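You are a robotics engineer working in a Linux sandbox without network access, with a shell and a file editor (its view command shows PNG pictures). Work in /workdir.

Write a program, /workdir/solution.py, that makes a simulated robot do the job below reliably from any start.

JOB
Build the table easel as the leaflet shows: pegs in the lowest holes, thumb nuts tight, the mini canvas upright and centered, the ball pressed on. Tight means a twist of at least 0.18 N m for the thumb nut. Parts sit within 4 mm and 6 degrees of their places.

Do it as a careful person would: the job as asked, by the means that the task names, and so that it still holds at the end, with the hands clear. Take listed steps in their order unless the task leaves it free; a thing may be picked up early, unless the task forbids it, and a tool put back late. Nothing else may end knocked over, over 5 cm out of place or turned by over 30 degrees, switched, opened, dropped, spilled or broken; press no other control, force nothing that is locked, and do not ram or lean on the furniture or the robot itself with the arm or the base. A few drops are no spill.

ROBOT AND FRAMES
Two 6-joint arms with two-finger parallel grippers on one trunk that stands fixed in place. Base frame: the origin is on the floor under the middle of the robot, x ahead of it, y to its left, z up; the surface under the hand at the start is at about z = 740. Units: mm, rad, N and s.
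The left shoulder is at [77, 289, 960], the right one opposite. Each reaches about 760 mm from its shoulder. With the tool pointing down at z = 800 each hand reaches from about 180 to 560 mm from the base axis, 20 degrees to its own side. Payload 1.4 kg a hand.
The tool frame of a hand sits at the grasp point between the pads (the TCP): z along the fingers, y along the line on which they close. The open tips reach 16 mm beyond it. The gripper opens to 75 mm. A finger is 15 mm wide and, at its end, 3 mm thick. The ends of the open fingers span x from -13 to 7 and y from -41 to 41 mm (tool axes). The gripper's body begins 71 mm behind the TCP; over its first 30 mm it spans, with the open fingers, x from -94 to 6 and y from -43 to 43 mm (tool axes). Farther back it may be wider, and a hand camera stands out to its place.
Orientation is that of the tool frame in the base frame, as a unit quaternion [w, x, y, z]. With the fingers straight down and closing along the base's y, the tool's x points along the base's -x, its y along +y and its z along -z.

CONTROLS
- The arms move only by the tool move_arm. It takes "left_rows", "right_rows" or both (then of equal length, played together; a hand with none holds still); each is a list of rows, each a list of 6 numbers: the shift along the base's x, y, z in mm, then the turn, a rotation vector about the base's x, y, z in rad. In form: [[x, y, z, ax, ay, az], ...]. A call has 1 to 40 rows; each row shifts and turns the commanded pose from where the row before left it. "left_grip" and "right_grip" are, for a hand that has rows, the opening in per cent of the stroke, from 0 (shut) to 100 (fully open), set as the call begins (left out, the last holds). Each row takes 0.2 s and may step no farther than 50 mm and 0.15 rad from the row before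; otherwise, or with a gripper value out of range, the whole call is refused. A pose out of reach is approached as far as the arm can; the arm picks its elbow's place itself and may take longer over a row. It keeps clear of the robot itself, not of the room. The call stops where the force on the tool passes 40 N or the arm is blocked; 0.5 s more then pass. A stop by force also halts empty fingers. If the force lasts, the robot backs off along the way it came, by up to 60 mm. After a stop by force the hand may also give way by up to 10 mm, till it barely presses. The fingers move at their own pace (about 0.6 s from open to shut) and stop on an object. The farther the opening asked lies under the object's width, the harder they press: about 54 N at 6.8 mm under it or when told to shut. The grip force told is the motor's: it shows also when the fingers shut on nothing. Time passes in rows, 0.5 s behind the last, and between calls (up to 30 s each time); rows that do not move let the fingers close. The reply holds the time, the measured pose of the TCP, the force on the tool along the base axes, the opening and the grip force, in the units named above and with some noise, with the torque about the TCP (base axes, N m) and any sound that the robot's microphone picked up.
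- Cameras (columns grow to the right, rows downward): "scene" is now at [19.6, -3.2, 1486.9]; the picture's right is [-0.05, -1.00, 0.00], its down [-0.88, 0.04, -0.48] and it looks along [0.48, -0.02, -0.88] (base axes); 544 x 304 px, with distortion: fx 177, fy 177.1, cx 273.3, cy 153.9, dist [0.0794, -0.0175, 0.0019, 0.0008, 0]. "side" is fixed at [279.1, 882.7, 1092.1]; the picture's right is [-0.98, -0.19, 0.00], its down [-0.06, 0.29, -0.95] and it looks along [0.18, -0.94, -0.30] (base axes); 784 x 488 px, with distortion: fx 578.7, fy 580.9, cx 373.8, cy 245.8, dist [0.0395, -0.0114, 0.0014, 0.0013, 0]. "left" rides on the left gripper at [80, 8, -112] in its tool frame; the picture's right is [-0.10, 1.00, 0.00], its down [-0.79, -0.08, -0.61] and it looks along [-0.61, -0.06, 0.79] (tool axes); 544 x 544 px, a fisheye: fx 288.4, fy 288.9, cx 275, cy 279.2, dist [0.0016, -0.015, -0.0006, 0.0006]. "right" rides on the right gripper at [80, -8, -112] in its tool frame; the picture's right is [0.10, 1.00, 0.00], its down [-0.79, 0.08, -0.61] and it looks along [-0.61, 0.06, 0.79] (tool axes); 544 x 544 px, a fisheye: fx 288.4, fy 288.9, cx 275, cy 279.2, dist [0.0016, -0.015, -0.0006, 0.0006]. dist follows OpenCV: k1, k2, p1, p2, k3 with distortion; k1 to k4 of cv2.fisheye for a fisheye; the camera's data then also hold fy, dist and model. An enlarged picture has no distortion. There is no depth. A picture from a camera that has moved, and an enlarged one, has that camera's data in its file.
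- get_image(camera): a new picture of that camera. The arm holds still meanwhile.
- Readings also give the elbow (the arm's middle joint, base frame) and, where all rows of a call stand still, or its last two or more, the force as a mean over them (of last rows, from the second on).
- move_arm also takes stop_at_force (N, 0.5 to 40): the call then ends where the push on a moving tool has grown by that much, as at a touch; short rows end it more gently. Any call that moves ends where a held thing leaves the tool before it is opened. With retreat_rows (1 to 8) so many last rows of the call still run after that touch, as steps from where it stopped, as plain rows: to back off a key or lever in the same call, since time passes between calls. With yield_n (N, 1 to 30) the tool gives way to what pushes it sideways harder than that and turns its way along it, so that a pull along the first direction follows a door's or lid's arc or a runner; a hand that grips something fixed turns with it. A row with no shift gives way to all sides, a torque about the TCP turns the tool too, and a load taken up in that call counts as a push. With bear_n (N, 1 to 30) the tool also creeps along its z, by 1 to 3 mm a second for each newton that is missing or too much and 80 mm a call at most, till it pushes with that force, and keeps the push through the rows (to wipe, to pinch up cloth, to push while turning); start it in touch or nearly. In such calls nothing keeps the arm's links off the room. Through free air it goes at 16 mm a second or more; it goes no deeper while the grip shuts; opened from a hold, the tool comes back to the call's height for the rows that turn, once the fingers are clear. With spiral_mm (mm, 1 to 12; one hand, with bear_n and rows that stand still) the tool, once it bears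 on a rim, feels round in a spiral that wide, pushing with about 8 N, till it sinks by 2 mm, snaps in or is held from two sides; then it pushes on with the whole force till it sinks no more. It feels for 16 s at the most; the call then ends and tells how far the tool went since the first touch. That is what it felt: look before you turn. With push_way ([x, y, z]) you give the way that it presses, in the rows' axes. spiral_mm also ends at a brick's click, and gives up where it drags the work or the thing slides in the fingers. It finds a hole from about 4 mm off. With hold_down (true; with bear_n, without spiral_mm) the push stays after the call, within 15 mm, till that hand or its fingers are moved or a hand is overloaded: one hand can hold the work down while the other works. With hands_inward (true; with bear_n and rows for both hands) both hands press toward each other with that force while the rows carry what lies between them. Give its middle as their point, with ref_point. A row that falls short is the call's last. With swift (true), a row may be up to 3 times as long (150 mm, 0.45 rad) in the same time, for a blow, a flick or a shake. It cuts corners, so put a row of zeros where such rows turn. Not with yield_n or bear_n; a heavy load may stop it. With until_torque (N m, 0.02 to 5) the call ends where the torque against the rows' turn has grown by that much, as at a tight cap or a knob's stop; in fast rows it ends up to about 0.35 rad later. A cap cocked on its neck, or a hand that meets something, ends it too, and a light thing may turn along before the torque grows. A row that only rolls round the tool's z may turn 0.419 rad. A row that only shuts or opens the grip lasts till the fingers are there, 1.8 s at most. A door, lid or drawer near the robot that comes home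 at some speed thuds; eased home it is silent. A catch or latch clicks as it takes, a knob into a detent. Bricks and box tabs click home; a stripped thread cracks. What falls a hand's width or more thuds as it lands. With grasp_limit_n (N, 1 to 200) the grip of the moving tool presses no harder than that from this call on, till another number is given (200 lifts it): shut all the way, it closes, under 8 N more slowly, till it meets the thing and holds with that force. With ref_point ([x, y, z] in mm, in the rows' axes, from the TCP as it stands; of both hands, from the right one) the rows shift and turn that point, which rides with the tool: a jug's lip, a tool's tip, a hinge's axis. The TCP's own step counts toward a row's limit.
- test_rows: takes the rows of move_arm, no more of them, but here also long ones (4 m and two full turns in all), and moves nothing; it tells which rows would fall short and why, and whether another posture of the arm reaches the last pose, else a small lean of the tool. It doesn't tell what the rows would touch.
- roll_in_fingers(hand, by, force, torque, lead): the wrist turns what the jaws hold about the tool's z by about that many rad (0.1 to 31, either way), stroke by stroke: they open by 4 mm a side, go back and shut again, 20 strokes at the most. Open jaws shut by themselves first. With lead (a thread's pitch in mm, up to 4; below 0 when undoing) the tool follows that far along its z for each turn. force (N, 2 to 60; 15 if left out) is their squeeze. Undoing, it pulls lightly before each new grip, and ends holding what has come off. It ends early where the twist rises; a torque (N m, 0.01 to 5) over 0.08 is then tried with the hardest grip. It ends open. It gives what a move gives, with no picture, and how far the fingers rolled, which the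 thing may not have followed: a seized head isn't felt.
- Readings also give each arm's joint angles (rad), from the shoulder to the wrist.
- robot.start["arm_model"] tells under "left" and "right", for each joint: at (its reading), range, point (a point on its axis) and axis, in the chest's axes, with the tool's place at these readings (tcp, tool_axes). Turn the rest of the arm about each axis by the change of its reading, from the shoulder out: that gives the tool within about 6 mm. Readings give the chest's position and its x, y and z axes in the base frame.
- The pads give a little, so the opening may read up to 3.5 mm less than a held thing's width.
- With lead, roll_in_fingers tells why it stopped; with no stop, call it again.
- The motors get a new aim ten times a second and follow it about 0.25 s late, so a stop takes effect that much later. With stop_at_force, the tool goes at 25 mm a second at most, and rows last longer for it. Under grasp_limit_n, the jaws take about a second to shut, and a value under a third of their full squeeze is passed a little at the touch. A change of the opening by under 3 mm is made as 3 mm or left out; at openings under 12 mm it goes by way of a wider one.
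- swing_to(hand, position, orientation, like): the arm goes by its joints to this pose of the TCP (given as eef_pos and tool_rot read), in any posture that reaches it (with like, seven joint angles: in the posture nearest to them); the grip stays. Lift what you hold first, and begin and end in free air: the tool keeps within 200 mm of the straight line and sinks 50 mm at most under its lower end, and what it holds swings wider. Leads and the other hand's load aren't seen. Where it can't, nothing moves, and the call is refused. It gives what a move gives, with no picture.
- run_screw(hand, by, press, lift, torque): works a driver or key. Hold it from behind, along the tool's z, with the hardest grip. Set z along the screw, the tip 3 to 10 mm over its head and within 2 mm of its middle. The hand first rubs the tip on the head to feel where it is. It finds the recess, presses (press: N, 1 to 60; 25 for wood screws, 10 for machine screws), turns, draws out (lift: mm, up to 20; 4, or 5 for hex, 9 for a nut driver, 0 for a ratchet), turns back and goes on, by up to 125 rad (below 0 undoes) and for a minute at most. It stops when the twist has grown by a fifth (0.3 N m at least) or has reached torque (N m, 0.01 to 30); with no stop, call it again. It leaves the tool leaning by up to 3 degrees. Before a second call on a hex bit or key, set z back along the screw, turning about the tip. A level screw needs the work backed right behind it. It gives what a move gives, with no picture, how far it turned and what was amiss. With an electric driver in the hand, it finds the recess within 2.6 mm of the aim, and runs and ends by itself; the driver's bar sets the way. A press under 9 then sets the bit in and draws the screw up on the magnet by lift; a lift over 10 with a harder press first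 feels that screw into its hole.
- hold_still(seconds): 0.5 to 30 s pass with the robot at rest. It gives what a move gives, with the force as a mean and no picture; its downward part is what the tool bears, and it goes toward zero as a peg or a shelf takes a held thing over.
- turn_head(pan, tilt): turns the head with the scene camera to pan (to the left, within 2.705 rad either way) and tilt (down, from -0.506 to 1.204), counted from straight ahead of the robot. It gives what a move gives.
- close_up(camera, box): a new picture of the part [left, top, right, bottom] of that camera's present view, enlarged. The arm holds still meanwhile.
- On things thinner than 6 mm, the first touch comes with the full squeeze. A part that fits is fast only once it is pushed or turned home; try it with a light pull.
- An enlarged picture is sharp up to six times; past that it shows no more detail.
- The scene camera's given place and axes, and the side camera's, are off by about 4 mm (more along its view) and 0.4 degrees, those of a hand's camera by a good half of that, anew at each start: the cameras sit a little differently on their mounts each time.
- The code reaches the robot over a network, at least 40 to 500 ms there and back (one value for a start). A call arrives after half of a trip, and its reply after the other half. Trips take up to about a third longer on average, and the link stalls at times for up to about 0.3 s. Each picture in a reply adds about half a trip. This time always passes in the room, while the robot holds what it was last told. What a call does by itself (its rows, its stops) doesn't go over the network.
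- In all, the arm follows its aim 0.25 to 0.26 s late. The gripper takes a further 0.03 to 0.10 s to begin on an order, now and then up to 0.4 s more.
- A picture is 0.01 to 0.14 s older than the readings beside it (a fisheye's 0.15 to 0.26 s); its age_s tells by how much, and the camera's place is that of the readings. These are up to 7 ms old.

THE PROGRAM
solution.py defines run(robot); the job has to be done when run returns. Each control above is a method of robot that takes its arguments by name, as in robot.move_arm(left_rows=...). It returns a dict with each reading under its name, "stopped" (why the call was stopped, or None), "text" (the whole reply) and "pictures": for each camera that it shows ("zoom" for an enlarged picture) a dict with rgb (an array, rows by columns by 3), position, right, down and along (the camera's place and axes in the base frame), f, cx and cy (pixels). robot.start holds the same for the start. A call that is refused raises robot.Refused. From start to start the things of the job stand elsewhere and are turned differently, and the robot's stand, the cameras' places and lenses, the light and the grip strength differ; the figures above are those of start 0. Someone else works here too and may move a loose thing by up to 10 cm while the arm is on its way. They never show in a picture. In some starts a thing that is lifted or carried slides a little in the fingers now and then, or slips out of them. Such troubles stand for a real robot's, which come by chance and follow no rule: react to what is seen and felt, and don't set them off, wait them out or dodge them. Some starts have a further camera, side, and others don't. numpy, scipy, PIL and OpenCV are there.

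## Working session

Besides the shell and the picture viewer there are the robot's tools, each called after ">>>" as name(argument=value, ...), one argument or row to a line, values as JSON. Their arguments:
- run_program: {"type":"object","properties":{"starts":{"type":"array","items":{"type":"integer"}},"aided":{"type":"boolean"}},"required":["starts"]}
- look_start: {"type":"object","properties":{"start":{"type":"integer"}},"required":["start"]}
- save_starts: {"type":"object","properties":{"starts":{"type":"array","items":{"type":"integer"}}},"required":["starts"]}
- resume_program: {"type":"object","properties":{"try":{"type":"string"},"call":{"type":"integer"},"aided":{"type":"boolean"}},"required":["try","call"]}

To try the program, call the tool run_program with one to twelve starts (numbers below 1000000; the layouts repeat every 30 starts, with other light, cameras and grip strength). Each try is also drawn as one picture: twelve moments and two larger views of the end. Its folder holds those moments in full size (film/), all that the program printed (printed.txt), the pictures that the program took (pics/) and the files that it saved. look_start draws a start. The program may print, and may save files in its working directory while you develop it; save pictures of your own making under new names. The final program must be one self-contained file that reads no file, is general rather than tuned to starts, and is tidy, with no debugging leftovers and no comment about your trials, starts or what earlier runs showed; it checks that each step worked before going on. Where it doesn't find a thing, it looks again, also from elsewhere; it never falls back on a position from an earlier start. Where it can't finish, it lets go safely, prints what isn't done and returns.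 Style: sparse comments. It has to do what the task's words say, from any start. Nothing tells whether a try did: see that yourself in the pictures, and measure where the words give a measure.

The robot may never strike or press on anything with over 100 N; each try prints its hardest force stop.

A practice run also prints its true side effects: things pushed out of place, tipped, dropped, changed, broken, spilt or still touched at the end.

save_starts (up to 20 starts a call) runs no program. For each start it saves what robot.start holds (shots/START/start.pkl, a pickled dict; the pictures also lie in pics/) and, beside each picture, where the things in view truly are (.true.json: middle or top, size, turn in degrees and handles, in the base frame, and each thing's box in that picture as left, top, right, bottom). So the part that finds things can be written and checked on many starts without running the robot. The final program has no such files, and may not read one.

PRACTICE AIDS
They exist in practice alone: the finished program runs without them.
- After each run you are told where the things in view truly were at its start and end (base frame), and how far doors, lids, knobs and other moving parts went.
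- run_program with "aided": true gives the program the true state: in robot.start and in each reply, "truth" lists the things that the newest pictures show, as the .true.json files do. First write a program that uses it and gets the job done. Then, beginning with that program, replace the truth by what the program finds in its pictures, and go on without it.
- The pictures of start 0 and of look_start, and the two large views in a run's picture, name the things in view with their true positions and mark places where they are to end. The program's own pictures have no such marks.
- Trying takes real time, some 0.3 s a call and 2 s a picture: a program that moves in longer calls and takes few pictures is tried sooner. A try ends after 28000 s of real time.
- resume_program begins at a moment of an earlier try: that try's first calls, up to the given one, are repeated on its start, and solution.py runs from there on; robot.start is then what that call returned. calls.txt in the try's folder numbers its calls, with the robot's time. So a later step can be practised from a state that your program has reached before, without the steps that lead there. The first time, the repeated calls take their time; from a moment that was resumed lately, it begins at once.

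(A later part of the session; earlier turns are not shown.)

```bash
cd /workdir && cat src/j_*.py
```

```text
# ---------------------------------------------------------------- the workbench as the robot knows it

class Trouble(Exception):
    pass


def lying_play(T, across, angle):
    """Play of a thing that can only slide and spin on the table."""
    return np.kron(np.eye(2), T[:3, :3].T)[:, [0, 1, 5]] * (across, across, angle * DEG)


def new_thing(kind, T, across=3.0, angle=2.0):
    thing = Node(T, shape=SHAPES[kind]).put(T, play=lying_play(T, across, angle))
    thing.kind, thing.doubted, thing.taken_from = kind, False, T
    return thing


def middle(thing):
    return apply(thing.world(), thing.shape.centre)


class Bench:
    def __init__(self, robot):
        self.robot, self.things, self.fixtures, self.reserved = robot, [], [], []
        self.edge = self.ends = self.head = self.tiles = self.overview_views = self.holder_home = None
        self.arms = [Arm(robot, hand) for hand in SIDE]
        self.rng = np.random.default_rng(1)

    def of_kind(self, kind):
        return [t for t in self.things if t.kind == kind]

    def base(self):
        return self.of_kind("base")[0]

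    def other(self, arm):
        return self.arms[1 - self.arms.index(arm)]

    def space(self, arm, gap=None):
        load = None if arm.held is None else (arm.held.kind, arm.held.local())
        return Space(arm, self.other(arm), self.things + self.fixtures, arm.gap if gap is None else gap, load)

    def go(self, arm, q, gap=None, margins=(25, 12, 5)):
        space = self.space(arm, None if gap is None else max(gap, arm.gap))
        for margin in margins:
            corners = space.route(q, margin)
            if corners:
                arm.follow(corners, gap)
                if arm.stopped:
                    raise Trouble(f"the {arm.hand} arm was stopped: {arm.stopped}")
                return
        raise Trouble(f"no free way for the {arm.hand} arm")

    def park(self, arm):
        if np.abs(arm.q - PARKED - arm.offset).max() > 0.1:
            self.go(arm, PARKED + arm.offset)

    def hands(self):
        return [part for arm in self.arms for part in (arm.fingers, arm.body)]

    def fit(self, arm, views, targets, reach, rounds=3):
        return Fit(views, targets, self.things + self.hands(), reach, rounds)

    def in_sight(self, view, things):
        seen = apply(inv(view.node.world()), [middle(t) for t in things])
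        return [t for t, p in zip(things, seen) if p[2] > 0.62 * norm(p) and norm(p) < 550]

    def aim_camera(self, arm):
        fit = Fit([arm.full_view], [arm.fingers], reach=4)
        if fit.quality(arm.fingers) > 0.5:
            fit.keep(arm.lens)
        arm.lens.loosen()

    def viewpoints(self, arm, point, count, near, far, rise=1.0):
        """Random joint angles from which the hand's camera sees the point."""
        rng = self.rng
        away = np.c_[rng.normal(size=(count, 2)), np.full(count, rise)]
        away /= norm(away, axis=1, keepdims=True)
        angles = np.c_[np.arctan2(-away[:, 1], -away[:, 0]), np.arccos(-away[:, 2]), rng.uniform(0, 7, count)]
        aside = np.c_[-rng.uniform(0.25, 0.6, count), rng.uniform(-0.4, 0.4, count)]
        C = np.tile(np.eye(4), (count, 1, 1))
        C[:, :3, :3] = (Rotation.from_euler("ZYZ", angles) * Rotation.from_euler("XY", aside)).as_matrix()
        C[:, :3, 3] = point + away * rng.uniform(near, far, (count, 1))
        q, room = arm.joints(C @ inv(arm.lens.T))
        return q[room > 0.15]

    def calibrate(self, arm):
        """Learns the arm's errors by looking at the larger parts from the most telling postures."""
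        base = self.of_kind("base")[0]
        marks = [t for t in self.things if t.kind in ("base", "ledge", "rail", "mast", "upright")]
        good = 0
        for _ in range(20):
            mark = base if good < 5 else min(marks, key=lambda t: self.rng.uniform(0, 250) - SIDE[arm.hand] * middle(t)[1])
            q = self.viewpoints(arm, middle(mark), 500, 220, 380)[:60]
            q = q[self.space(arm).gaps(q) >= FAR] if len(q) else q
            if not len(q):
                continue
            J = arm.slopes(q) / (np.sqrt(np.diag(SCATTER)))[:, None]
            gain = np.linalg.slogdet(np.eye(6) + J @ arm.cov @ np.swapaxes(J, 1, 2))[1]
            self.go(arm, q[np.argmax(gain - 0.6 * np.abs(q - arm.q).max(1))], margins=(FAR - 1, 30))
            view = arm.snap()
            doubt = 4 * math.sqrt(np.trace(arm.tool.play[:3] @ arm.tool.play[:3].T)) + 3
            self.fit(arm, [view], [mark], min(45, 1.5 * doubt), 2)
            seen = self.in_sight(view, self.things)
            fit = self.fit(arm, [view], seen, 7)
            log("calibrate", arm.hand, mark.kind, round(doubt, 1), [(t.kind, round(float(fit.quality(t)), 2)) for t in seen],
                arm.tool.play @ arm.tool.x / MM_DEG)
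            if fit.quality(mark) > 0.6:
                for t in seen:
                    if t.x.size and fit.quality(t) > 0.6:
                        fit.keep(t)
                arm.learn(fit)
                good += 1
            for t in seen:
                t.x[:] = 0
            if good == 8:
                return
        if good < 3:
            raise Trouble(f"the {arm.hand} hand's camera can't make out the parts")


# ---------------------------------------------------------------- keeping track of where things are

CUBE = np.array([(x, y, z) for x in (-1, 1) for y in (-1, 1) for z in (-1, 1)], float)
STAND = SHAPES["holder"].hulls + [hull + (0, 0, 6) for hull in SHAPES["canvas"].hulls]


class Surveyor(Bench):
    def overview(self):
        for arm in self.arms:
            self.park(arm)
        if self.head is None:
            self.robot.turn_head(pan=0, tilt=1.07)
            whole = View(self.robot.get_image(camera="scene")["pictures"]["scene"])
            uv = whole.project([(x, y, TABLE) for x in (170, 900) for y in (-560, 740)])
            low, half = np.maximum(uv.min(0), 4), (np.minimum(uv.max(0), (whole.w - 5, whole.h - 5)) - uv.min(0)) / 2
            self.tiles = [[int(v) for v in np.r_[low + half * k - 4, low + half * k + half + 4]]
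                          for k in ((0, 0), (0, 1), (1, 0), (1, 1))]
            self.head = Node(whole.T)
        self.overview_views = [View(self.robot.close_up(camera="scene", box=box)["pictures"]["zoom"]) for box in self.tiles]
        for view in self.overview_views:
            view.node = self.head
        return Plot(self.overview_views)

    def mask_room(self, plot, beyond=0):
        plot.unknown |= ((GROUND[..., 0] < self.edge - beyond) | (GROUND[..., 1] < self.ends[0])
                         | (GROUND[..., 1] > self.ends[1]))
        for body in self.fixtures + self.hands():
            plot.cover(body, 0)
        plot.unknown |= plot.outline(PLATFORM.shape.hulls[:1], np.eye(4))
        for arm in self.arms:
            balls = limb_balls(arm, *arm.links(arm.q[None])[:2])[0]
            plot.unknown |= plot.outline([c + 0.7 * r * CUBE for c, r in zip(balls, LIMB_RADII) if c[2] + r < plot.eye[2]],
                                         np.eye(4))

    def first_survey(self):
        plot = self.overview()
        self.edge, *self.ends = plot.table_limits()
        self.mask_room(plot)
        if not self.find_stand(plot):
            raise Trouble("the canvas and its holder can't be found")
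        self.fixtures = [body for body in [plot.leaflet()] if body]
        self.mask_room(plot)
        self.find_missing(plot)

    def find_stand(self, plot):
        """Finds the canvas standing in its holder."""
        found = plot.matches(STAND, shift(z=TABLE), plot.tinted[BLUE] | plot.tinted[BLACK] | plot.tinted[WHITE])
        log("stand", found and found[0][0])
        if not found or found[0][0] < 0.5:
            return False
        T = found[0][1]
        facing = np.sign((plot.eye - T[:3, 3]) @ T[:3, 1])
        face = plot.outline([np.array([(x, 9 * facing, z) for x in (-80, 80) for z in (45, 140)])], T)
        painted = (plot.tinted[BLUE] | plot.tinted[BLACK])[face].mean() > 0.4
        T = T @ turn(EZ, math.pi * (painted == (facing > 0)))
        stand = [new_thing("holder", T, 5, 2), new_thing("canvas", T @ shift(z=6), 5, 2)]
        fit = Fit(plot.views, stand, [], 10)
        if self.things and fit.quality(stand[1]) < 0.6:
            return False
        self.things = [t for t in self.things if t.kind not in ("holder", "canvas")] + stand
        for thing in stand:
            thing.put(thing.local(), play=lying_play(T, 4, 1.5))
            plot.cover(thing, 4)
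        return True

    def missing(self):
        return [kind for kind, n in KIT.items() for _ in range(n - len(self.of_kind(kind)))]

    def find_missing(self, plot):
        for kind in self.missing():
            thing = plot.find(kind, self.things + self.hands())
            log("found", kind, thing and middle(thing))
            if thing:
                self.things.append(thing)
                plot.cover(thing)

    def align_head(self):
        """Brings the first survey into line with what the hands have seen since."""
        self.head.loosen([5, 5, 6, 0.6, 0.6, 0.6])
        for reach in (16, 5):
            fit = Fit(self.overview_views, self.things, [], reach, 2)
        log("head", self.head.play @ self.head.x / MM_DEG, [round(fit.quality(t), 2) for t in self.things])
        for node in fit.nodes:
            fit.keep(node)
        self.head.loosen()

    def confirm(self, plot, group):
        """Checks that a thing, with what hangs on it, is where it was thought to be or hidden from view."""
        thing = group[0]
        if np.mean([plot.share(t, plot.unknown) for t in group]) > 0.6:
            return not thing.doubted
        for t in group[1:]:
            t.loosen()
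        thing.put(thing.local(), play=lying_play(thing.local(), 4, 400 / thing.shape.radius))
        for reach in (10, 4):
            fit = Fit(plot.views, group, self.things + self.hands(), reach, 2)
        tinted = plot.share(thing, plot.tinted[thing.shape.tint] | plot.tinted[BLACK] | plot.unknown)
        log("confirm", thing.kind, round(fit.quality(thing), 2), round(tinted, 2))
        good = fit.quality(thing) > (0.8 if thing.doubted else 0.62) and (tinted > 0.6 or len(group) > 1 or thing.kind == "canvas")
        thing.put(thing.local() if good else thing.T, play=lying_play(thing.T, 3, 1))
        return good

    def survey(self):
        """Looks over the table again and finds what has moved."""
        plot = self.overview()
        self.mask_room(plot)
        lying = [t for t in self.things if t.parent is None]
        if all(t in lying for t in self.of_kind("canvas")) and self.find_stand(plot):
            lying = [t for t in lying if t in self.things]
        for thing in sorted(lying, key=lambda t: -t.shape.radius):
            group = [thing] + [t for t in self.things if t.parent is thing]
            if not self.confirm(plot, group):
                if len(group) > 1 or thing.kind == "holder":
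                    self.relocate(plot, group)
                else:
                    self.things.remove(thing)
                    continue
            thing.doubted = False
            for t in group:
                plot.cover(t)
        self.find_missing(plot)
        self.search()

    def relocate(self, plot, group):
        hulls = [apply(inv(group[0].world()) @ t.world(), hull) for t in group for hull in t.shape.hulls]
        patch = np.any([plot.tinted[t.shape.tint] for t in group], 0) | plot.tinted[BLUE] * (len(group) > 10)
        found = plot.matches(hulls, shift(z=TABLE), patch)
        if found and found[0][0] > 0.5:
            group[0].put(found[0][1])
            self.confirm(plot, group)

    def search(self):
        """Looks with the hands into the places that the head can't see."""
        xs, ys = np.meshgrid(np.arange(self.edge - 30, 800, 22), np.arange(self.ends[0] + 10, self.ends[1], 22))
        ground = np.c_[xs.ravel(), ys.ravel(), np.full(xs.size, TABLE + 7)]
        bodies = self.things + self.fixtures + [PLATFORM]
        ground = ground[np.min([b.shape.distance(apply(inv(b.world()), ground)) for b in self.fixtures + [PLATFORM]], 0) > 0]
        need = np.where(in_view(self.head.world(), ground, bodies + self.hands(), 0), 0.02, 1.0)
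        for _ in range(8):
            if not set(self.missing()) - {"block"}:
                return
            options = []
            for arm in self.arms:
                aims = ground[self.rng.choice(len(ground), 12, p=need / need.sum())]
                q = np.vstack([self.viewpoints(arm, aim, 120, 260, 420, 1.5)[:6] for aim in aims])
                for qi in q[self.space(arm).gaps(q) > 35] if len(q) else []:
                    C = arm.links(qi)[2] @ arm.lens.T
                    seen = in_view(C, ground, bodies + [Node(C @ inv(arm.lens.T), shape=arm.fingers.shape)], 0.7)
                    seen &= norm(ground - C[:3, 3], axis=1) < 480
                    options.append((need @ seen, arm, qi, seen))
            _, arm, q, seen = max(options, key=lambda o: o[0])
            self.go(arm, q)
            view = arm.snap()
            arm.tool.loosen()
            plot = Plot([view])
            self.mask_room(plot, 40)
            for thing in self.things:
                plot.cover(thing, 4)
            self.find_missing(plot)
            need[seen] *= 0.05
            self.park(arm)


def in_view(C, points, bodies, cone):
    own = apply(inv(C), points)
    depth = norm(own, axis=1)
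    return (first_hit(bodies, C, own / depth[:, None])[0] > depth - 2) & (own[:, 2] > cone * depth)
```

```bash
cd /workdir && cat src/k_*.py
```

```text
# ---------------------------------------------------------------- taking and putting down

NEVER = 1e3
HOVER = 50.0


def strain(value, ample, least):
    """A cost that grows as a margin shrinks from ample to least."""
    return np.where(value < least, NEVER, 4 * (np.maximum(0, ample - value) / (ample - least)) ** 2)


def skew_of(coming, shut):
    return np.arccos(np.clip((coming[..., :3, 1] * shut[..., :3, 1]).sum(-1), -1, 1))


def opening(coming, shut, width):
    return np.minimum(75.0, width + 15 + 8 * np.round(5 * skew_of(coming, shut)))


class Plan:
    def __init__(self, cost, arm, coming, shut, width, goal):
        self.cost, self.arm, self.coming, self.shut, self.width, self.goal = cost, arm, coming, shut, width, goal
        self.gap = float(opening(coming, shut, width))


class Handler(Surveyor):
    def reach_cost(self, arm, T):
        """The cost of runs of tool poses (last axis but two) for the arm's joints."""
        q, room = arm.joints(T)
        jump = np.abs(np.diff(q, axis=-2)).max((-1, -2)) > 0.9
        return strain(room.min(-1), 0.25, 0.03) + NEVER * jump

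    def room_cost(self, arm, T, gaps, bodies, least=1):
        """The cost of runs of tool poses for what they pass close to."""
        cost = np.zeros(len(T))
        for gap in np.unique(gaps):
            runs = T[gaps == gap]
            flat = runs.reshape(-1, 4, 4)
            clear = np.minimum(hand_gaps(flat, gap, bodies + [PLATFORM], 5),
                               Space(arm, None, bodies, gap).limbs(arm.joints(flat)[0]) + 4)
            cost[gaps == gap] = strain(clear.reshape(len(runs), -1).min(1), 7, least)
        return cost

    def approach(self, T):
        """Tool poses on the way down to grips T."""
        away = -0.6 * T[..., :3, 2] + 0.4 * EZ
        return np.stack([moved(T, away * s) for s in (0, 20, HOVER)], -3)

    def pick_costs(self, arm, thing, coming, gaps, cost, most=120):
        T = thing.world()
        runs = self.approach(T @ coming)
        cost = cost + self.reach_cost(arm, runs)
        order = np.argsort(cost)
        best, rest = order[:most][cost[order[:most]] < NEVER], order[most:]
        cost[rest] = NEVER
        stand_in = Node(T, shape=thing.shape)
        bodies = [t for t in self.things if t is not thing] + self.fixtures
        cost[best] += self.room_cost(arm, runs[best], gaps[best], bodies)
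        own = hand_gaps(runs[best, 0], 75, [stand_in], NEVER) if thing.kind != "base" else np.full(len(best), FAR)
        cost[best] += strain(own, 4, 0)
        return cost

    def spots(self, thing, T=None):
        """Free places on the table and how cramped they are, with the part lying as it does now or as at T."""
        T = thing.world() if T is None else T
        T = moved(T, -apply(T, thing.shape.centre) * (1, 1, 0))
        bodies = [t for t in self.things if t is not thing] + self.fixtures + self.reserved
        spots, clear = np.zeros((0, 4, 4)), np.zeros(0)
        for _ in range(12):
            places = self.rng.uniform((self.edge + 30, -450, 0), (600, 560, 2 * math.pi), (600, 3))
            more = np.array([shift(x, y) @ turn(EZ, a) @ T for x, y, a in places])
            covered = apply(more, CLOUDS[thing.kind][::4])
            border = np.minimum(covered[..., :2].min(1) - (self.edge, self.ends[0]), self.ends[1] - covered[..., 1:2].max(1))
            more = more[border.min(1) > (70 if thing.kind in ("peg", "ball") else 10)]
            gaps = part_gaps(thing.kind, more, bodies, table=False)
            spots, clear = np.concatenate([spots, more[gaps > 10]]), np.r_[clear, gaps[gaps > 10]]
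            if len(spots) > 200:
                break
        if not len(spots):
            raise Trouble(f"there is no room to put the {thing.kind} down")
        return spots, strain(clear, FAR, 10) / 2

    def look_at(self, arm, thing, reach, either_way=False):
        """Finds a lying part exactly; with either_way it may also lie end for end."""
        T, centre = thing.world(), middle(thing)
        view = arm.snap(centre + (thing.shape.radius + reach + 8) * OCTAHEDRON)
        rivals = [T, shift(*centre) @ turn(EZ, math.pi) @ shift(*-centre) @ T][:1 + either_way]
        likeness = []
        for rival in rivals + [None]:
            if rival is None:
                best = int(np.argmax(likeness))
                if best == len(rivals) - 1:
                    break
            arm.loosen()
            start = rivals[best] if rival is None else rival
            thing.put(start, play=lying_play(start, reach / 3, reach * 15 / thing.shape.radius + 1))
            self.fit(arm, [view], [thing], reach, 2)
            fit = self.fit(arm, [view], [thing], 4, 2)
            likeness.append(fit.likeness(thing) + 0.02 * (rival is T))
        log("look", thing.kind, round(fit.quality(thing), 2), np.round(likeness, 2), thing.play @ thing.x / MM_DEG, arm.tool.play @ arm.tool.x / MM_DEG)
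        if fit.quality(thing) < 0.55:
            show(fit, [view])
            thing.put(T).doubted = True
            raise Trouble(f"the {thing.kind} isn't where it was")
        fit.keep(thing)
        arm.learn(fit)
        if best:
            raise Trouble(f"the {thing.kind} lies the other way round")

    def check_hold(self, arm):
        """Finds how the part sits in the fingers."""
        thing = arm.held
        if arm.gap > 2:
            view = arm.snap(apply(arm.T, (10, 0, 10) + min(thing.shape.radius + 25, 110) * OCTAHEDRON))
            arm.tool.loosen()
            for slip in (2, 7, 16):
                self.hold(arm, thing, inv(thing.T), slip)
                self.fit(arm, [view], [thing], 3 * slip, 2)
                fit = self.fit(arm, [view], [thing], 3, 2)
                log("hold", thing.kind, round(fit.quality(thing), 2), thing.play @ thing.x / MM_DEG, arm.gap)
                if fit.quality(thing) > 0.72 - 0.012 * slip:
                    fit.keep(thing)
                    return
            show(fit, [view])
            thing.x[:] = 0
        raise Trouble(f"the {thing.kind} isn't in the fingers as it should be")

    def hold(self, arm, thing, shut, slip=2.0):
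        """Hangs the part on the tool; the pads leave it little play across themselves."""
        spread = (slip, 0.4, slip, 1.2, 1.5 * slip, 1.2) * MM_DEG
        thing.put(inv(shut), arm.tool).loosen(np.kron(np.eye(2), shut[:3, :3]) * spread, apply(shut, (0, 0, PAD)))
        arm.held = thing

    def pick(self, thing, plan):
        arm = plan.arm
        self.park(self.other(arm))
        self.go(arm, arm.joints(self.approach(thing.world() @ plan.coming)[-1])[0], plan.gap)
        self.look_at(arm, thing, 14, thing.kind in ("mast", "upright", "ledge", "clamp", "peg"))
        arm.slide(self.approach(thing.world() @ plan.coming)[1], trust=0.4)
        self.look_at(arm, thing, 5)
        arm.slide(thing.world() @ plan.coming, 6, stop_at_force=14)
        log("at grip", gap_between(thing.world() @ plan.coming, arm.T) / MM_DEG, arm.stopped, arm.force)
        thing.taken_from = thing.world()
        if thing.kind == "canvas":
            self.unrack(thing, plan)
        else:
            self.close_on(thing, plan)
            arm.slide(moved(arm.T, 22 * EZ), 8)
        self.check_hold(arm)

    def close_on(self, thing, plan):
        arm = plan.arm
        arm.set_gap(0)
        log("shut", arm.gap, plan.width, arm.force)
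        if abs(arm.gap + 1 - plan.width) > 3.5:
            arm.set_gap(plan.gap)
            raise Trouble(f"the fingers missed the {thing.kind}")
        self.hold(arm, thing, plan.shut)

    def unrack(self, thing, plan):
        """Tips the canvas flat between the pads, and draws it near enough to lift it straight out of its holder."""
        def first_in_reach(poses, rise):
            runs = np.array([[P @ shift(z=z) @ plan.shut for z in (0, rise)] for P in poses])
            return poses[np.minimum(arm.joints(runs)[1].min(1), 0.1).argmax()]

        arm, T, far = plan.arm, thing.world(), np.sign(plan.coming[1, 2].round(2))
        holder, edge = self.of_kind("holder")[0], shift(0, -35 * far, -6)
        tipped = first_in_reach([T @ edge @ turn(EX, far * a * DEG) @ inv(edge) for a in range(30)], 0)
        drawn = first_in_reach([T @ shift(y=-far * s) for s in range(0, 160, 4)], 42)
        log("UNRACK", far, gap_between(T, tipped) / MM_DEG, gap_between(T, drawn)[:3])
        arm.slide(tipped @ plan.shut, 6)
        self.close_on(thing, plan)
        if self.holder_home is None:
            self.holder_home = holder.world()
        holder.put(drawn @ inv(T) @ holder.world())
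        for step in (shift(0, -6 * far, 2), shift(z=2), shift(z=42)):
            arm.slide(drawn @ step @ plan.shut, 6, trust=0)

    def lane(self):
        """The strip of table over which the canvas may have to be drawn."""
        T = self.of_kind("holder")[0].world()
        y = min(apply(inv(T), [arm.links(arm.q)[0][0] for arm in self.arms]), key=norm)[1]
        return Node(T, shape=Shape(GREY).box((-118, 118), (0, np.sign(y) * max(45, abs(y) - 475)), (0, 60)).done())

    def restore_holder(self):
        """Pushes the canvas holder back to where it stood, with the tips of the open fingers."""
        holder, home = self.of_kind("holder")[0], self.holder_home
        for _ in range(3):
            d = gap_between(holder.world(), home)
            log("HOLDER", d / MM_DEG)
            if norm(d[:2]) < 22 and abs(d[5]) < 15 * DEG:
                return
            way = np.sign(d[:3] @ home[:3, 1]) * EY
            tips = np.array([frame(-41 * way + 14 * EZ, rot(np.cross(way, EZ) * a * DEG) @ -EZ, k * EX) @ shift(z=-16)
                             for a in (20, 30, 40, 48) for k in (-1, 1)])
            above = shift(*(40 * EZ - 15 * way))
            runs = np.stack([T @ tips for T in (holder.world() @ above, holder.world() @ shift(*-12 * way), home)], 1)
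            bodies = [t for t in self.things if t is not holder] + self.fixtures
            costs = [self.reach_cost(arm, runs) + self.room_cost(arm, runs, np.full(len(runs), 70), bodies)
                     + strain(hand_gaps(runs[:, 1], 70, [holder]), 14, 3) for arm in self.arms]
            a, g = np.unravel_index(np.argmin(costs), np.shape(costs))
            arm = self.arms[a]
            if costs[a][g] >= NEVER:
                break
            self.park(self.other(arm))
            self.go(arm, arm.joints(runs[g, 0])[0], 70)
            self.look_at(arm, holder, 25)
            arm.slide(holder.world() @ shift(*-12 * way) @ tips[g], 8)
            arm.slide(home @ tips[g], 6, stop_at_force=18)
            holder.put(arm.T @ inv(tips[g]) @ shift(*-way * 2))
            holder.put(shift(*holder.T[:2, 3], TABLE) @ turn(EZ, yaw_of(holder.T)))
            arm.slide(holder.world() @ above @ tips[g], 8)
            self.look_at(arm, holder, 15)
        raise Trouble("the canvas holder isn't back in its place")

    def withdraw(self, arm, ways=()):
        """Backs the hand out in a straight line, as far as it takes to have room."""
        space, steps, best = self.space(arm), np.arange(0, 161, 8.0), (-NEVER, None)
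        for way in (*ways, -arm.T[:3, 2], EZ, unit(EZ - arm.T[:3, 2])):
            run = np.array([moved(arm.T, way * s) for s in steps])
            q, room = arm.joints(run)
            clear = space.gaps(q)
            fine = np.cumprod((room > 0.02) & (clear > min(2, clear[0] - 1))).astype(bool)
            merit = np.where(fine, np.minimum(clear, 22) - steps / 40 + np.minimum(steps, 32) / 8, -NEVER)
            best = max(best, (merit.max(), run[merit.argmax()]), key=lambda b: b[0])
        if best[1] is not None:
            arm.slide(best[1], 8)

    def let_go(self, arm, parent=None):
        """Takes the strain off the arm, and opens in two steps so that nothing is sent rolling."""
        thing, T, width = arm.held, arm.held.world(), arm.gap
        arm.slide(arm.T, rest=0, trust=0)
        for more in (5, 13):
            arm.set_gap(min(75, width + more))
        arm.held = None
        return thing.put(T if parent is None else inv(parent.world()) @ T, parent)

    def put_down(self, arm, T):
        thing = arm.held
        self.go(arm, arm.joints(moved(T, 25 * EZ) @ inv(thing.local()))[0])
        self.check_hold(arm)
        arm.slide(moved(T, 6 * EZ) @ inv(thing.local()), rest=0, trust=0.4)
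        arm.slide(moved(T, -1 * EZ) @ inv(thing.local()), 3, stop_at_force=10, trust=0)
        log("put", arm.stopped, arm.force, gap_between(T, thing.world()) / MM_DEG)
        self.let_go(arm).put(T, play=lying_play(T, 3, 3))
        self.withdraw(arm)

    def transfer_plan(self, thing, spots, spot_costs, rough=True):
        """The best grip that takes a part from where it lies to one of the spots."""
        coming, shut, width, dislike = grips_for(thing, rough)
        bodies, plans = [t for t in self.things if t is not thing] + self.fixtures, []
        for arm in self.arms:
            runs = self.approach(spots[:, None] @ shut)
            there = self.reach_cost(arm, runs) + spot_costs[:, None]
            here = self.pick_costs(arm, thing, coming, opening(coming, shut, width), dislike + there.min(0)) - there.min(0)
            total = here + there
            s, g = np.unravel_index(np.argsort(total, axis=None)[:150], total.shape)
            s, g = s[total[s, g] < NEVER / 2], g[total[s, g] < NEVER / 2]
            cost = total[s, g] + self.room_cost(arm, runs[s, g], np.minimum(75, width[g] + 13), bodies)
            plans += [Plan(c, arm, coming[j], shut[j], width[j], spots[i]) for c, i, j in zip(cost, s, g) if c < NEVER]
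        return min(plans, key=lambda p: p.cost, default=None)

    def seat_costs(self, arm, seat, thing, shut, width, beam, least=1):
        """For each grip, the cost of the best of the seat's poses, and that pose."""
        runs = beam @ seat.ways[None] @ shut[:, None, None]
        cost = self.reach_cost(arm, runs)
        g, p = np.nonzero(cost < NEVER)
        bodies = [t for t in self.things if t is not thing] + self.fixtures
        cost[g, p] += self.room_cost(arm, runs[g, p], np.minimum(75, width[g] + 10), bodies, least)
        return cost.min(1), seat.poses[cost.argmin(1)]
```

```bash
cd /workdir && cat src/l_*.py
```

```text
# ---------------------------------------------------------------- putting parts together

RIVALS = (0, 3, 6, 9, 12)


class Fitter(Handler):
    def __init__(self, robot):
        super().__init__(robot)
        self.seated, self.fastened, self.eye, self.site, self.at_seat = {}, set(), None, None, None

    def beam(self):
        return self.base().world() @ BEAM

    def guide(self, seat):
        """The beam's frame as the parts that carry this seat hand it on."""
        def via(kind, side=0):
            host = next(s for s in self.seated if s.kind == kind and s.side == side)
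            return self.seated[host].world() @ inv(host.poses[0])

        beam = self.beam()
        if seat.kind == "peg":
            return via("upright", seat.side)
        if seat.kind == "nut":
            T = via("upright", seat.side)
            return T @ shift(z=apply(inv(T) @ via("rail"), seat.lead)[2] - seat.lead[2])
        if seat.kind in ("ledge", "rail"):
            a, b = (apply(via("upright", i), (x, 0, 135)) for i, x in enumerate((-SOCKET_X, SOCKET_X)))
            up = unit((a + b) / 2 - beam[:3, 3])
            return frame((a + b) / 2 - 135 * up, up, np.cross(up, b - a))
        if seat.kind == "mast":
            return frame(beam[:3, 3], apply(via("rail"), (0, 0, 135)) - beam[:3, 3], beam[:3, 1])
        if seat.kind == "canvas":
            return moved(beam, apply(via("ledge"), seat.lead) - apply(beam, seat.lead))
        return beam if seat.kind == "upright" else via("mast")

    def tool_at(self, arm, seat, P, height, aside=np.zeros(3)):
        return self.guide(seat) @ moved(P, seat.out * height + aside) @ inv(arm.held.local())

    def offset(self, thing, seat, P):
        """How far the part's leading point is from its seat, and the part's turn, in the beam's axes."""
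        now = inv(self.guide(seat)) @ thing.world() @ inv(P)
        return np.r_[apply(now, seat.lead) - seat.lead, rotvec(now[:3, :3])]

    def height(self, seat):
        return self.offset(self.seated[seat], seat, seat.poses[0])[:3] @ seat.out

    def settle(self, seat, height=None):
        """Hangs a seated part on the base with the play of its joint; a given height is only a guess."""
        thing, base, P = self.seated[seat], self.base(), seat.poses[0]
        play, d = np.array(seat.play, float), np.kron(np.eye(2), P[:3, :3].T) @ self.offset(thing, seat, P)
        if height is not None:
            play[2], d[2] = 3, 0
        thing.put(inv(base.world()) @ self.guide(seat) @ moved(P, seat.out * (height or 0)), base)
        thing.loosen(play, apply(inv(P), seat.lead))
        thing.x = np.clip(d[play > 0] / (play * MM_DEG)[play > 0], -3, 3)

    def find_vantage(self, eye, space, spot, line_of_sight, groups, screens, limbs, span):
        """Brings a hand's camera to where it sees each group of parts around a spot, across a line of sight."""
        q = self.viewpoints(eye, spot, 4000, 190, 330, 0.5)
        if not len(q):
            return False
        C = eye.links(q)[2] @ eye.lens.T
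        rays = spot - C[:, :3, 3]
        far = norm(rays, axis=1)
        merit = norm(np.cross(rays, line_of_sight), axis=1) / far - far / 600 - 0.05 * np.abs(q - eye.q).max(1)
        order = np.argsort(-merit)[:400]
        order = order[space.gaps(q[order]) > 28][:60]
        marks = [np.vstack([apply(T, CLOUDS[kind]) for kind, T in group]) for group in groups]
        marks = [m[np.argsort(np.maximum(norm(m - spot, axis=1), span * self.rng.uniform(size=len(m))))[:50]]
                 for m in marks]
        for i in order:
            own_fingers = Node(C[i] @ inv(eye.lens.T), shape=eye.fingers.shape)
            shares = [seen_share(C[i], m, screens + [own_fingers], limbs) for m in marks]
            merit[i] += 4 * min(0.4, *shares) + sum(shares) / 2
        for i in sorted(order, key=lambda i: -merit[i])[:4]:
            corners = self.space(eye).route(q[i], 22, 150)
            if corners:
                eye.follow(corners)
                log("eye", len(q), len(order), round(merit[i], 2), round(far[i]), rays[i] / far[i], line_of_sight)
                return True
        return False

    def easel(self):
        return [self.base(), *self.seated.values()]

    def post_eye(self, arm, seat, P, height):
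        """Lets the other hand's camera watch the joint from aside."""
        eye, thing = self.other(arm), arm.held
        spot = apply(self.guide(seat), seat.lead + seat.out * height)
        tools = np.array([self.tool_at(arm, seat, P, h) for h in np.linspace(0, seat.travel + 20, 4)])
        at_work = self.tool_at(arm, seat, P, height + 4)
        stand_ins = [Node(T @ thing.local(), shape=thing.shape) for T in (*tools, at_work)]
        others = [t for t in self.things if t is not thing]
        space = Space(eye, arm, others + stand_ins + self.fixtures, eye.gap, other_q=arm.joints(tools)[0])
        groups = [[(thing.kind, stand_ins[-1].T)], [(t.kind, t.world()) for t in self.easel()]]
        screens = others + stand_ins[-1:] + [Node(at_work, shape=s) for s in (arm.fingers.shape, HAND_BODY)]
        limbs = limb_balls(arm, *arm.links(arm.joints(at_work[None])[0])[:2])[0]
        line_of_sight = unit(spot - (at_work @ arm.lens.T)[:3, 3])
        found = self.find_vantage(eye, space, spot, line_of_sight, groups, screens, limbs, seat.span)
        self.eye = eye if found else None

    def dismiss_eye(self):
        if self.eye:
            self.park(self.eye)
        self.eye = None

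    def watch(self, arm, seat, thing, height, reach, rivals=()):
        """Measures the part against the easel with the hands' cameras; rivals are other heights that it may be at."""
        def refit(guess):
            self.settle(seat, guess)
            return self.fit(arm, views, targets, 3, 2)

        spot, arms = apply(self.guide(seat), seat.lead + seat.out * height), [a for a in (arm, self.eye) if a]
        wanted = np.vstack([spot + max(62, seat.span + 5) * OCTAHEDRON, middle(thing) + 20 * OCTAHEDRON])
        views, base = [a.snap(wanted) for a in arms], self.base()
        before = [(t, t.local()) for t in self.easel()]
        base.put(base.local(), play=lying_play(base.local(), reach / 3, reach / 6))
        for s, t in self.seated.items():
            self.settle(s, self.height(s) if t is thing else None)
        if thing is arm.held:
            self.hold(arm, thing, inv(thing.local()), reach / 6)
        targets = list(dict.fromkeys([thing, *self.easel()]))
        fit = self.fit(arm, views, targets, reach)
        if rivals:
            guesses = [self.height(seat)] + [h for h in rivals if abs(h - self.height(seat)) > 2]
            likeness = [refit(h).likeness(thing) for h in guesses]
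            log("   rivals", np.array(guesses), np.array(likeness))
            fit = refit(guesses[np.argmax(likeness)])
        good = fit.quality(thing) > 0.4 and max(fit.quality(t) for t in targets if t is not thing) > 0.5
        log("   watch", seat.kind, [(t.kind, round(float(fit.quality(t)), 2)) for t in targets], [a.tool.play @ a.tool.x / MM_DEG for a in arms])
        show(fit, views)
        if good:
            for t in targets:
                fit.keep(t)
            for a in arms:
                a.learn(fit, False)
            return fit.quality(thing)
        for node in fit.nodes:
            node.x[:] = 0
        for t, T in before:
            t.put(T, t.parent)
        return 0.0

    def sight(self, arm, seat, P, height, reach=5.0, aside=0):
        """How far the held part is beside its way in, and how far out from its seat."""
        if arm.gap < 2:
            raise Trouble(f"the {seat.kind} has slipped from the fingers")
        if not (self.watch(arm, seat, arm.held, height, reach) or self.watch(arm, seat, arm.held, height, 3 * reach)):
            raise Trouble(f"the {seat.kind} can't be made out at the easel")
        d = self.offset(arm.held, seat, P)
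        log(" sight", d / MM_DEG, "at", height, arm.force)
        out = d[:3] @ seat.out
        swing = SOCKET_X * abs(d[5]) if seat.kind in ("ledge", "rail") else 0
        return norm(d[:3] - out * seat.out - aside) + swing, out

    def stir(self, arm, seat, P, height, aside, radius):
        """Circles the hand while it presses the part toward that height."""
        u, v = np.eye(3)[seat.out == 0]
        arm.trace([self.tool_at(arm, seat, P, height, aside + radius * math.sin(a / 4) * (math.cos(a) * u + math.sin(a) * v))
                   for a in np.linspace(0, 4 * math.pi, 23)], trust=0)

    def thread(self, arm, seat, P, mouth):
        """Gets the held part's leading end into a mouth; the run-up takes the slack out of the joints."""
        aside, way = np.zeros(3), self.guide(seat)[:3, :3] @ seat.out
        for attempt in range(5):
            for height in (12, 8, 4.5):
                arm.slide(self.tool_at(arm, seat, P, mouth + height, aside), 5, 1, trust=0.6)
            for height in (3, 2.2, 1.5):
                if self.sight(arm, seat, P, mouth, 5, aside)[0] < seat.capture * (1.2 - height / 5):
                    break
                arm.slide(self.tool_at(arm, seat, P, mouth + height, aside), 5, 1, trust=0.6)
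            arm.slide(self.tool_at(arm, seat, P, mouth - 4, aside), 3, 1, trust=0.5, pushing=way)
            if self.sight(arm, seat, P, mouth, 7)[1] < mouth - 2:
                return
            log("STIR")
            self.stir(arm, seat, P, mouth - 5, aside, seat.capture + 1.5)
            if self.sight(arm, seat, P, mouth, 7)[1] < mouth - 2:
                return
            log("MISS")
            arm.slide(self.tool_at(arm, seat, P, mouth + 17), 5, 0, trust=0)
            aside = unit(np.cross(seat.out, self.rng.normal(size=3))) * 0.35 * attempt
        raise Trouble(f"the {seat.kind} doesn't go in")

    def send_home(self, arm, seat, P):
        """Pushes the part in by short steps that keep the hand on its line, and stirs it where it jams."""
        way, d = self.guide(seat)[:3, :3] @ seat.out, self.offset(arm.held, seat, P)[:3]
        out = d @ seat.out
        aside = (d - out * seat.out) * (seat.play[0] < 0.5)
        for height in np.linspace(out, -1.5, int(np.clip(out / 5, 0, 5)) + 2)[1:]:
            arm.slide(self.tool_at(arm, seat, P, height, aside), 4, 1, trust=0.6, pushing=way)
        for beyond in (3, 5, 7):
            if self.sight(arm, seat, P, 8, 7)[1] < 1.3:
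                return
            log("JAM")
            self.stir(arm, seat, P, -beyond, aside, beyond / 2 + 0.5)

    def find_seated(self, arm, seat, rivals=()):
        """Measures a part that has been put in, and tells how well it was seen."""
        thing = self.seated[seat]
        quality = self.watch(arm, seat, thing, 10, 6, rivals) or self.watch(arm, seat, thing, 10, 16, rivals)
        if not quality:
            thing.doubted = True
            raise Trouble(f"the {thing.kind} isn't to be seen in its place")
        log(" seated", self.offset(thing, seat, seat.poses[0]) / MM_DEG)
        return quality

    def inspect(self, seat):
        """Looks at a seated part from aside, with whichever hand gets a good view."""
        thing, spot = self.seated[seat], apply(self.guide(seat), seat.lead + 10 * seat.out)
        groups = [[(thing.kind, thing.world())], [(t.kind, t.world()) for t in self.easel() if t is not thing]]
        for arm in sorted(self.arms, key=lambda a: norm(a.T[:3, 3] - spot)):
            self.park(self.other(arm))
            if self.find_vantage(arm, self.space(arm), spot, self.guide(seat)[:3, :3] @ seat.out, groups, self.things,
                                 np.zeros((0, 3)), seat.span):
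                if max(self.watch(arm, seat, thing, 10, reach, RIVALS) for reach in (12, 5)) > 0.6:
                    log(" inspected", seat.kind, self.offset(thing, seat, seat.poses[0]) / MM_DEG)
                    return True
        return False

    def release(self, arm, seat, P):
        thing = arm.held
        self.let_go(arm, self.base())
        thing.put(thing.local() @ inv(P) @ seat.poses[0], self.base())
        self.seated[seat] = thing

    def grip_table(self, seat, thing, rough):
        """The part's grips, and for each arm what they cost at the seat, with the pose to seat it in."""
        coming, shut, width, dislike = grips_for(thing, rough)
        firm, which = np.unique(np.c_[shut.reshape(-1, 16), width].round(4), axis=0, return_inverse=True)
        which = which.ravel()
        for arm in self.arms:
            cost, goals = self.seat_costs(arm, seat, thing, firm[:, :16].reshape(-1, 4, 4), firm[:, 16], self.beam())
            yield arm, coming, shut, width, cost[which] + dislike, goals[which]

    def racked(self, thing):
        return thing.kind == "canvas" and norm(thing.world()[:3, 3] - self.of_kind("holder")[0].world()[:3, 3]) < 30

    def direct_plan(self, seat, thing):
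        plans = []
        for arm, coming, shut, width, cost, goals in self.grip_table(seat, thing, self.racked(thing)):
            cost = self.pick_costs(arm, thing, coming, opening(coming, shut, width), cost)
            i = cost.argmin()
            plans.append(Plan(cost[i], arm, coming[i], shut[i], width[i], goals[i]))
        return min(plans, key=lambda p: p.cost)

    def staged_plan(self, seat, thing):
        """Moves the part to a spot from which it can be seated."""
        spots, crowding = self.spots(thing)
        onward = np.full(len(spots), NEVER)
        for arm, coming, shut, width, cost, _ in self.grip_table(seat, thing, False):
            g = np.argsort(cost)[:30]
            total = cost[g] + self.reach_cost(arm, self.approach(spots[:, None] @ coming[g]))
            s = np.argsort(total.min(1))[:120]
            best = g[total[s].argmin(1)]
            bodies = [t for t in self.things if t is not thing] + self.fixtures
            room = self.room_cost(arm, self.approach(spots[s] @ coming[best]), np.minimum(75, width[best] + 15), bodies)
            onward[s] = np.minimum(onward[s], total[s].min(1) + room)
        good = np.argsort(onward + crowding)[:60]
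        return self.transfer_plan(thing, spots[good], (onward + crowding)[good])

    def loose(self, kind):
        return [t for t in self.of_kind(kind) if t.parent is None]

    def fetch(self, seat):
        """Takes a part for the seat in a grip that can seat it, laying it elsewhere first if need be."""
        for moves in range(4):
            loose = self.loose(seat.kind)
            if not loose:
                raise Trouble(f"the {seat.kind} can't be found")
            plan, thing = min(((self.direct_plan(seat, t), t) for t in loose), key=lambda p: p[0].cost)
            log("DIRECT", seat.kind, plan.arm.hand, round(plan.cost, 2), plan.shut[:3].round(2).tolist())
            if plan.cost > 4 + 3 * moves and not self.racked(thing):
                staged = [(self.staged_plan(seat, t), t) for t in loose]
                first, part = min(staged, key=lambda p: p[0].cost if p[0] else NEVER)
                log("STAGED", first and (first.arm.hand, round(first.cost, 2), first.goal[:3, 3]))
                if first and first.cost + 2 + 3 * moves < plan.cost:
                    self.pick(part, first)
                    self.put_down(first.arm, first.goal)
                    continue
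            if plan.cost >= NEVER:
                break
            self.pick(thing, plan)
            return plan.arm
        raise Trouble(f"no grip gets the {seat.kind} to its place")


def seen_share(C, points, bodies, limbs):
    """The share of the points that a camera at C has in plain view."""
    own = apply(inv(C), points)
    depth = norm(own, axis=1)
    rays, balls = own / depth[:, None], apply(inv(C), limbs)
    along = np.clip(rays @ balls.T, 0, depth[:, None])
    hidden = (norm(rays[:, None] * along[..., None] - balls, axis=-1) < LIMB_RADII[:len(limbs)]).any(1)
    return ((first_hit(bodies, C, rays)[0] > depth - 2) & ~hidden & (rays[:, 2] > 0.65)).mean()


# ---------------------------------------------------------------- the thumb nuts and the ball

NOTCH = 7.5 * DEG
KNOB_PITCHES = np.arange(-6, 7) * NOTCH
KNOB_GRIPS = np.array([frame((0, 0, 13), rot(EY * a) @ -EZ, EY) @ shift(z=-PAD) for a in KNOB_PITCHES])
KNOB_GAP, TWIST = 37.0, 0.28


class Fastener(Fitter):
    def knob_frame(self, seat):
        return pose(self.seated[seat].world()[:3, 3], self.beam()[:3, :3])

    def stroke_plan(self, seat, wanted):
        """The arm, the grip and the angle of the longest stroke round a knob's axis, up to the notches wanted."""
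        grips = np.array([turn(EZ, -a * NOTCH) for a in range(48)]) @ KNOB_GRIPS[:, None]
        T = self.knob_frame(seat) @ grips
        runs = np.stack([T, T @ shift(z=-30)], 2)
        bodies = [t for t in self.things if t is not self.seated[seat]] + self.fixtures
        plans = []
        for arm in self.arms:
            q, room = arm.joints(runs)
            ok = (room > (0.12, 0.05)).all(-1) & (np.abs(q - np.roll(q, 1, 1)).max((2, 3)) < 0.35)
            ok[ok] = self.room_cost(arm, runs[ok], np.full(ok.sum(), KNOB_GAP + 3), bodies) < 3
            notches = np.cumprod([np.roll(ok, -k, 1) for k in range(wanted + 1)], 0).sum(0) - 1
            merit = notches - 2 * np.abs(KNOB_PITCHES + 2 * NOTCH)[:, None] + np.clip(room[..., 0], 0, 0.5)
            best = np.unravel_index(merit.argmax(), merit.shape)
            plans.append((merit[best], arm, grips[best], notches[best] * NOTCH))
        return max(plans, key=lambda p: p[0])[1:]

    def straddle(self, seat, wanted):
        """Sets open fingers round a knob that has been put on."""
        arm, grip, span = self.stroke_plan(seat, wanted)
        log("STROKE", arm.hand, span / DEG)
        if span < min(2, wanted - 1) * NOTCH:
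            raise Trouble(f"no hand can work the {seat.kind}")
        self.park(self.other(arm))
        self.go(arm, arm.joints(self.knob_frame(seat) @ grip @ shift(z=-30))[0], KNOB_GAP + 3)
        for back in (12, 0):
            self.find_seated(arm, seat)
            arm.slide(self.knob_frame(seat) @ grip @ shift(z=-back), 6, trust=0.4)
        return arm, grip, span

    def wind(self, arm, seat, grip, angle, pace=NOTCH, **options):
        """Swings the hand round the stud to that angle from the start of its stroke."""
        W = self.knob_frame(seat) @ shift(z=-1)
        now = 1.5 - wrap(yaw_of(inv(W) @ arm.T @ inv(grip)) + 1.5)
        angles = np.linspace(now, angle, int(abs(angle - now) / pace) + 2)[1:]
        return arm.trace([W @ turn(EZ, -a) @ grip for a in angles], 1, 3, **options)

    def tighten(self, seat):
        """Runs the nut down in long strokes, then makes it tight in a slow one that stops at the twist."""
        arm, grip, span = self.straddle(seat, 21)
        turned, unseen, snug = 0.0, 0.0, False
        while turned < 60:
            angle, pace, stop = (min(span, 26 * DEG), 1.5 * DEG, TWIST) if snug else (span, NOTCH, TWIST / 2)
            reply = self.wind(arm, seat, grip, angle, pace, gap=0, trust=0, until_torque=stop)
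            twist = np.dot(reply[arm.hand + "_wrist_torque"], self.beam()[:3, 2])
            met, gripped = "torque" in (arm.stopped or ""), 21 < arm.gap < 28
            log("  stroke", snug, met, round(twist, 2), arm.gap, arm.force)
            if not gripped or arm.stopped and not met:
                raise Trouble("the fingers lost the nut")
            tight, snug = snug and (met or twist > TWIST + 0.04), met or twist > 0.2
            self.wind(arm, seat, grip, 0, gap=KNOB_GAP, trust=0.3)
            turned, unseen = turned + angle, unseen + angle
            if unseen > 7 or snug:
                unseen = 0.0
                self.find_seated(arm, seat, RIVALS[:3] * tight)
                if tight and self.height(seat) < 2.2:
                    self.fastened.add(seat)
                    return self.withdraw(arm)
        raise Trouble("the nut doesn't get tight")

    def press(self, seat):
        """Pushes the ball till it snaps on, keeping the hand on the mast's line as the arm bends."""
        arm = self.straddle(seat, 1)[0]
        for most in (18, 26, 33):
            arm.set_gap(0)
            T, way, depth, snapped = arm.T, self.guide(seat)[:3, 2], 0, False
            while 21 < arm.gap < 28 and depth < 50 and not (snapped or arm.stopped or arm.force @ way > most):
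                depth += 2
                snapped = "snap" in arm.trace([moved(T, -way * depth)], trust=0.8, pushing=way)["text"]
                log("  press", depth, arm.force, snapped)
            if not arm.stopped:
                arm.trace(line(moved(T, -way * depth), moved(T, -way), 5), trust=0)
            arm.set_gap(KNOB_GAP)
            if snapped:
                self.fastened.add(seat)
                return self.withdraw(arm)
            self.find_seated(arm, seat)
            arm.slide(T, 3, trust=1)
        raise Trouble("the ball doesn't snap on")
```

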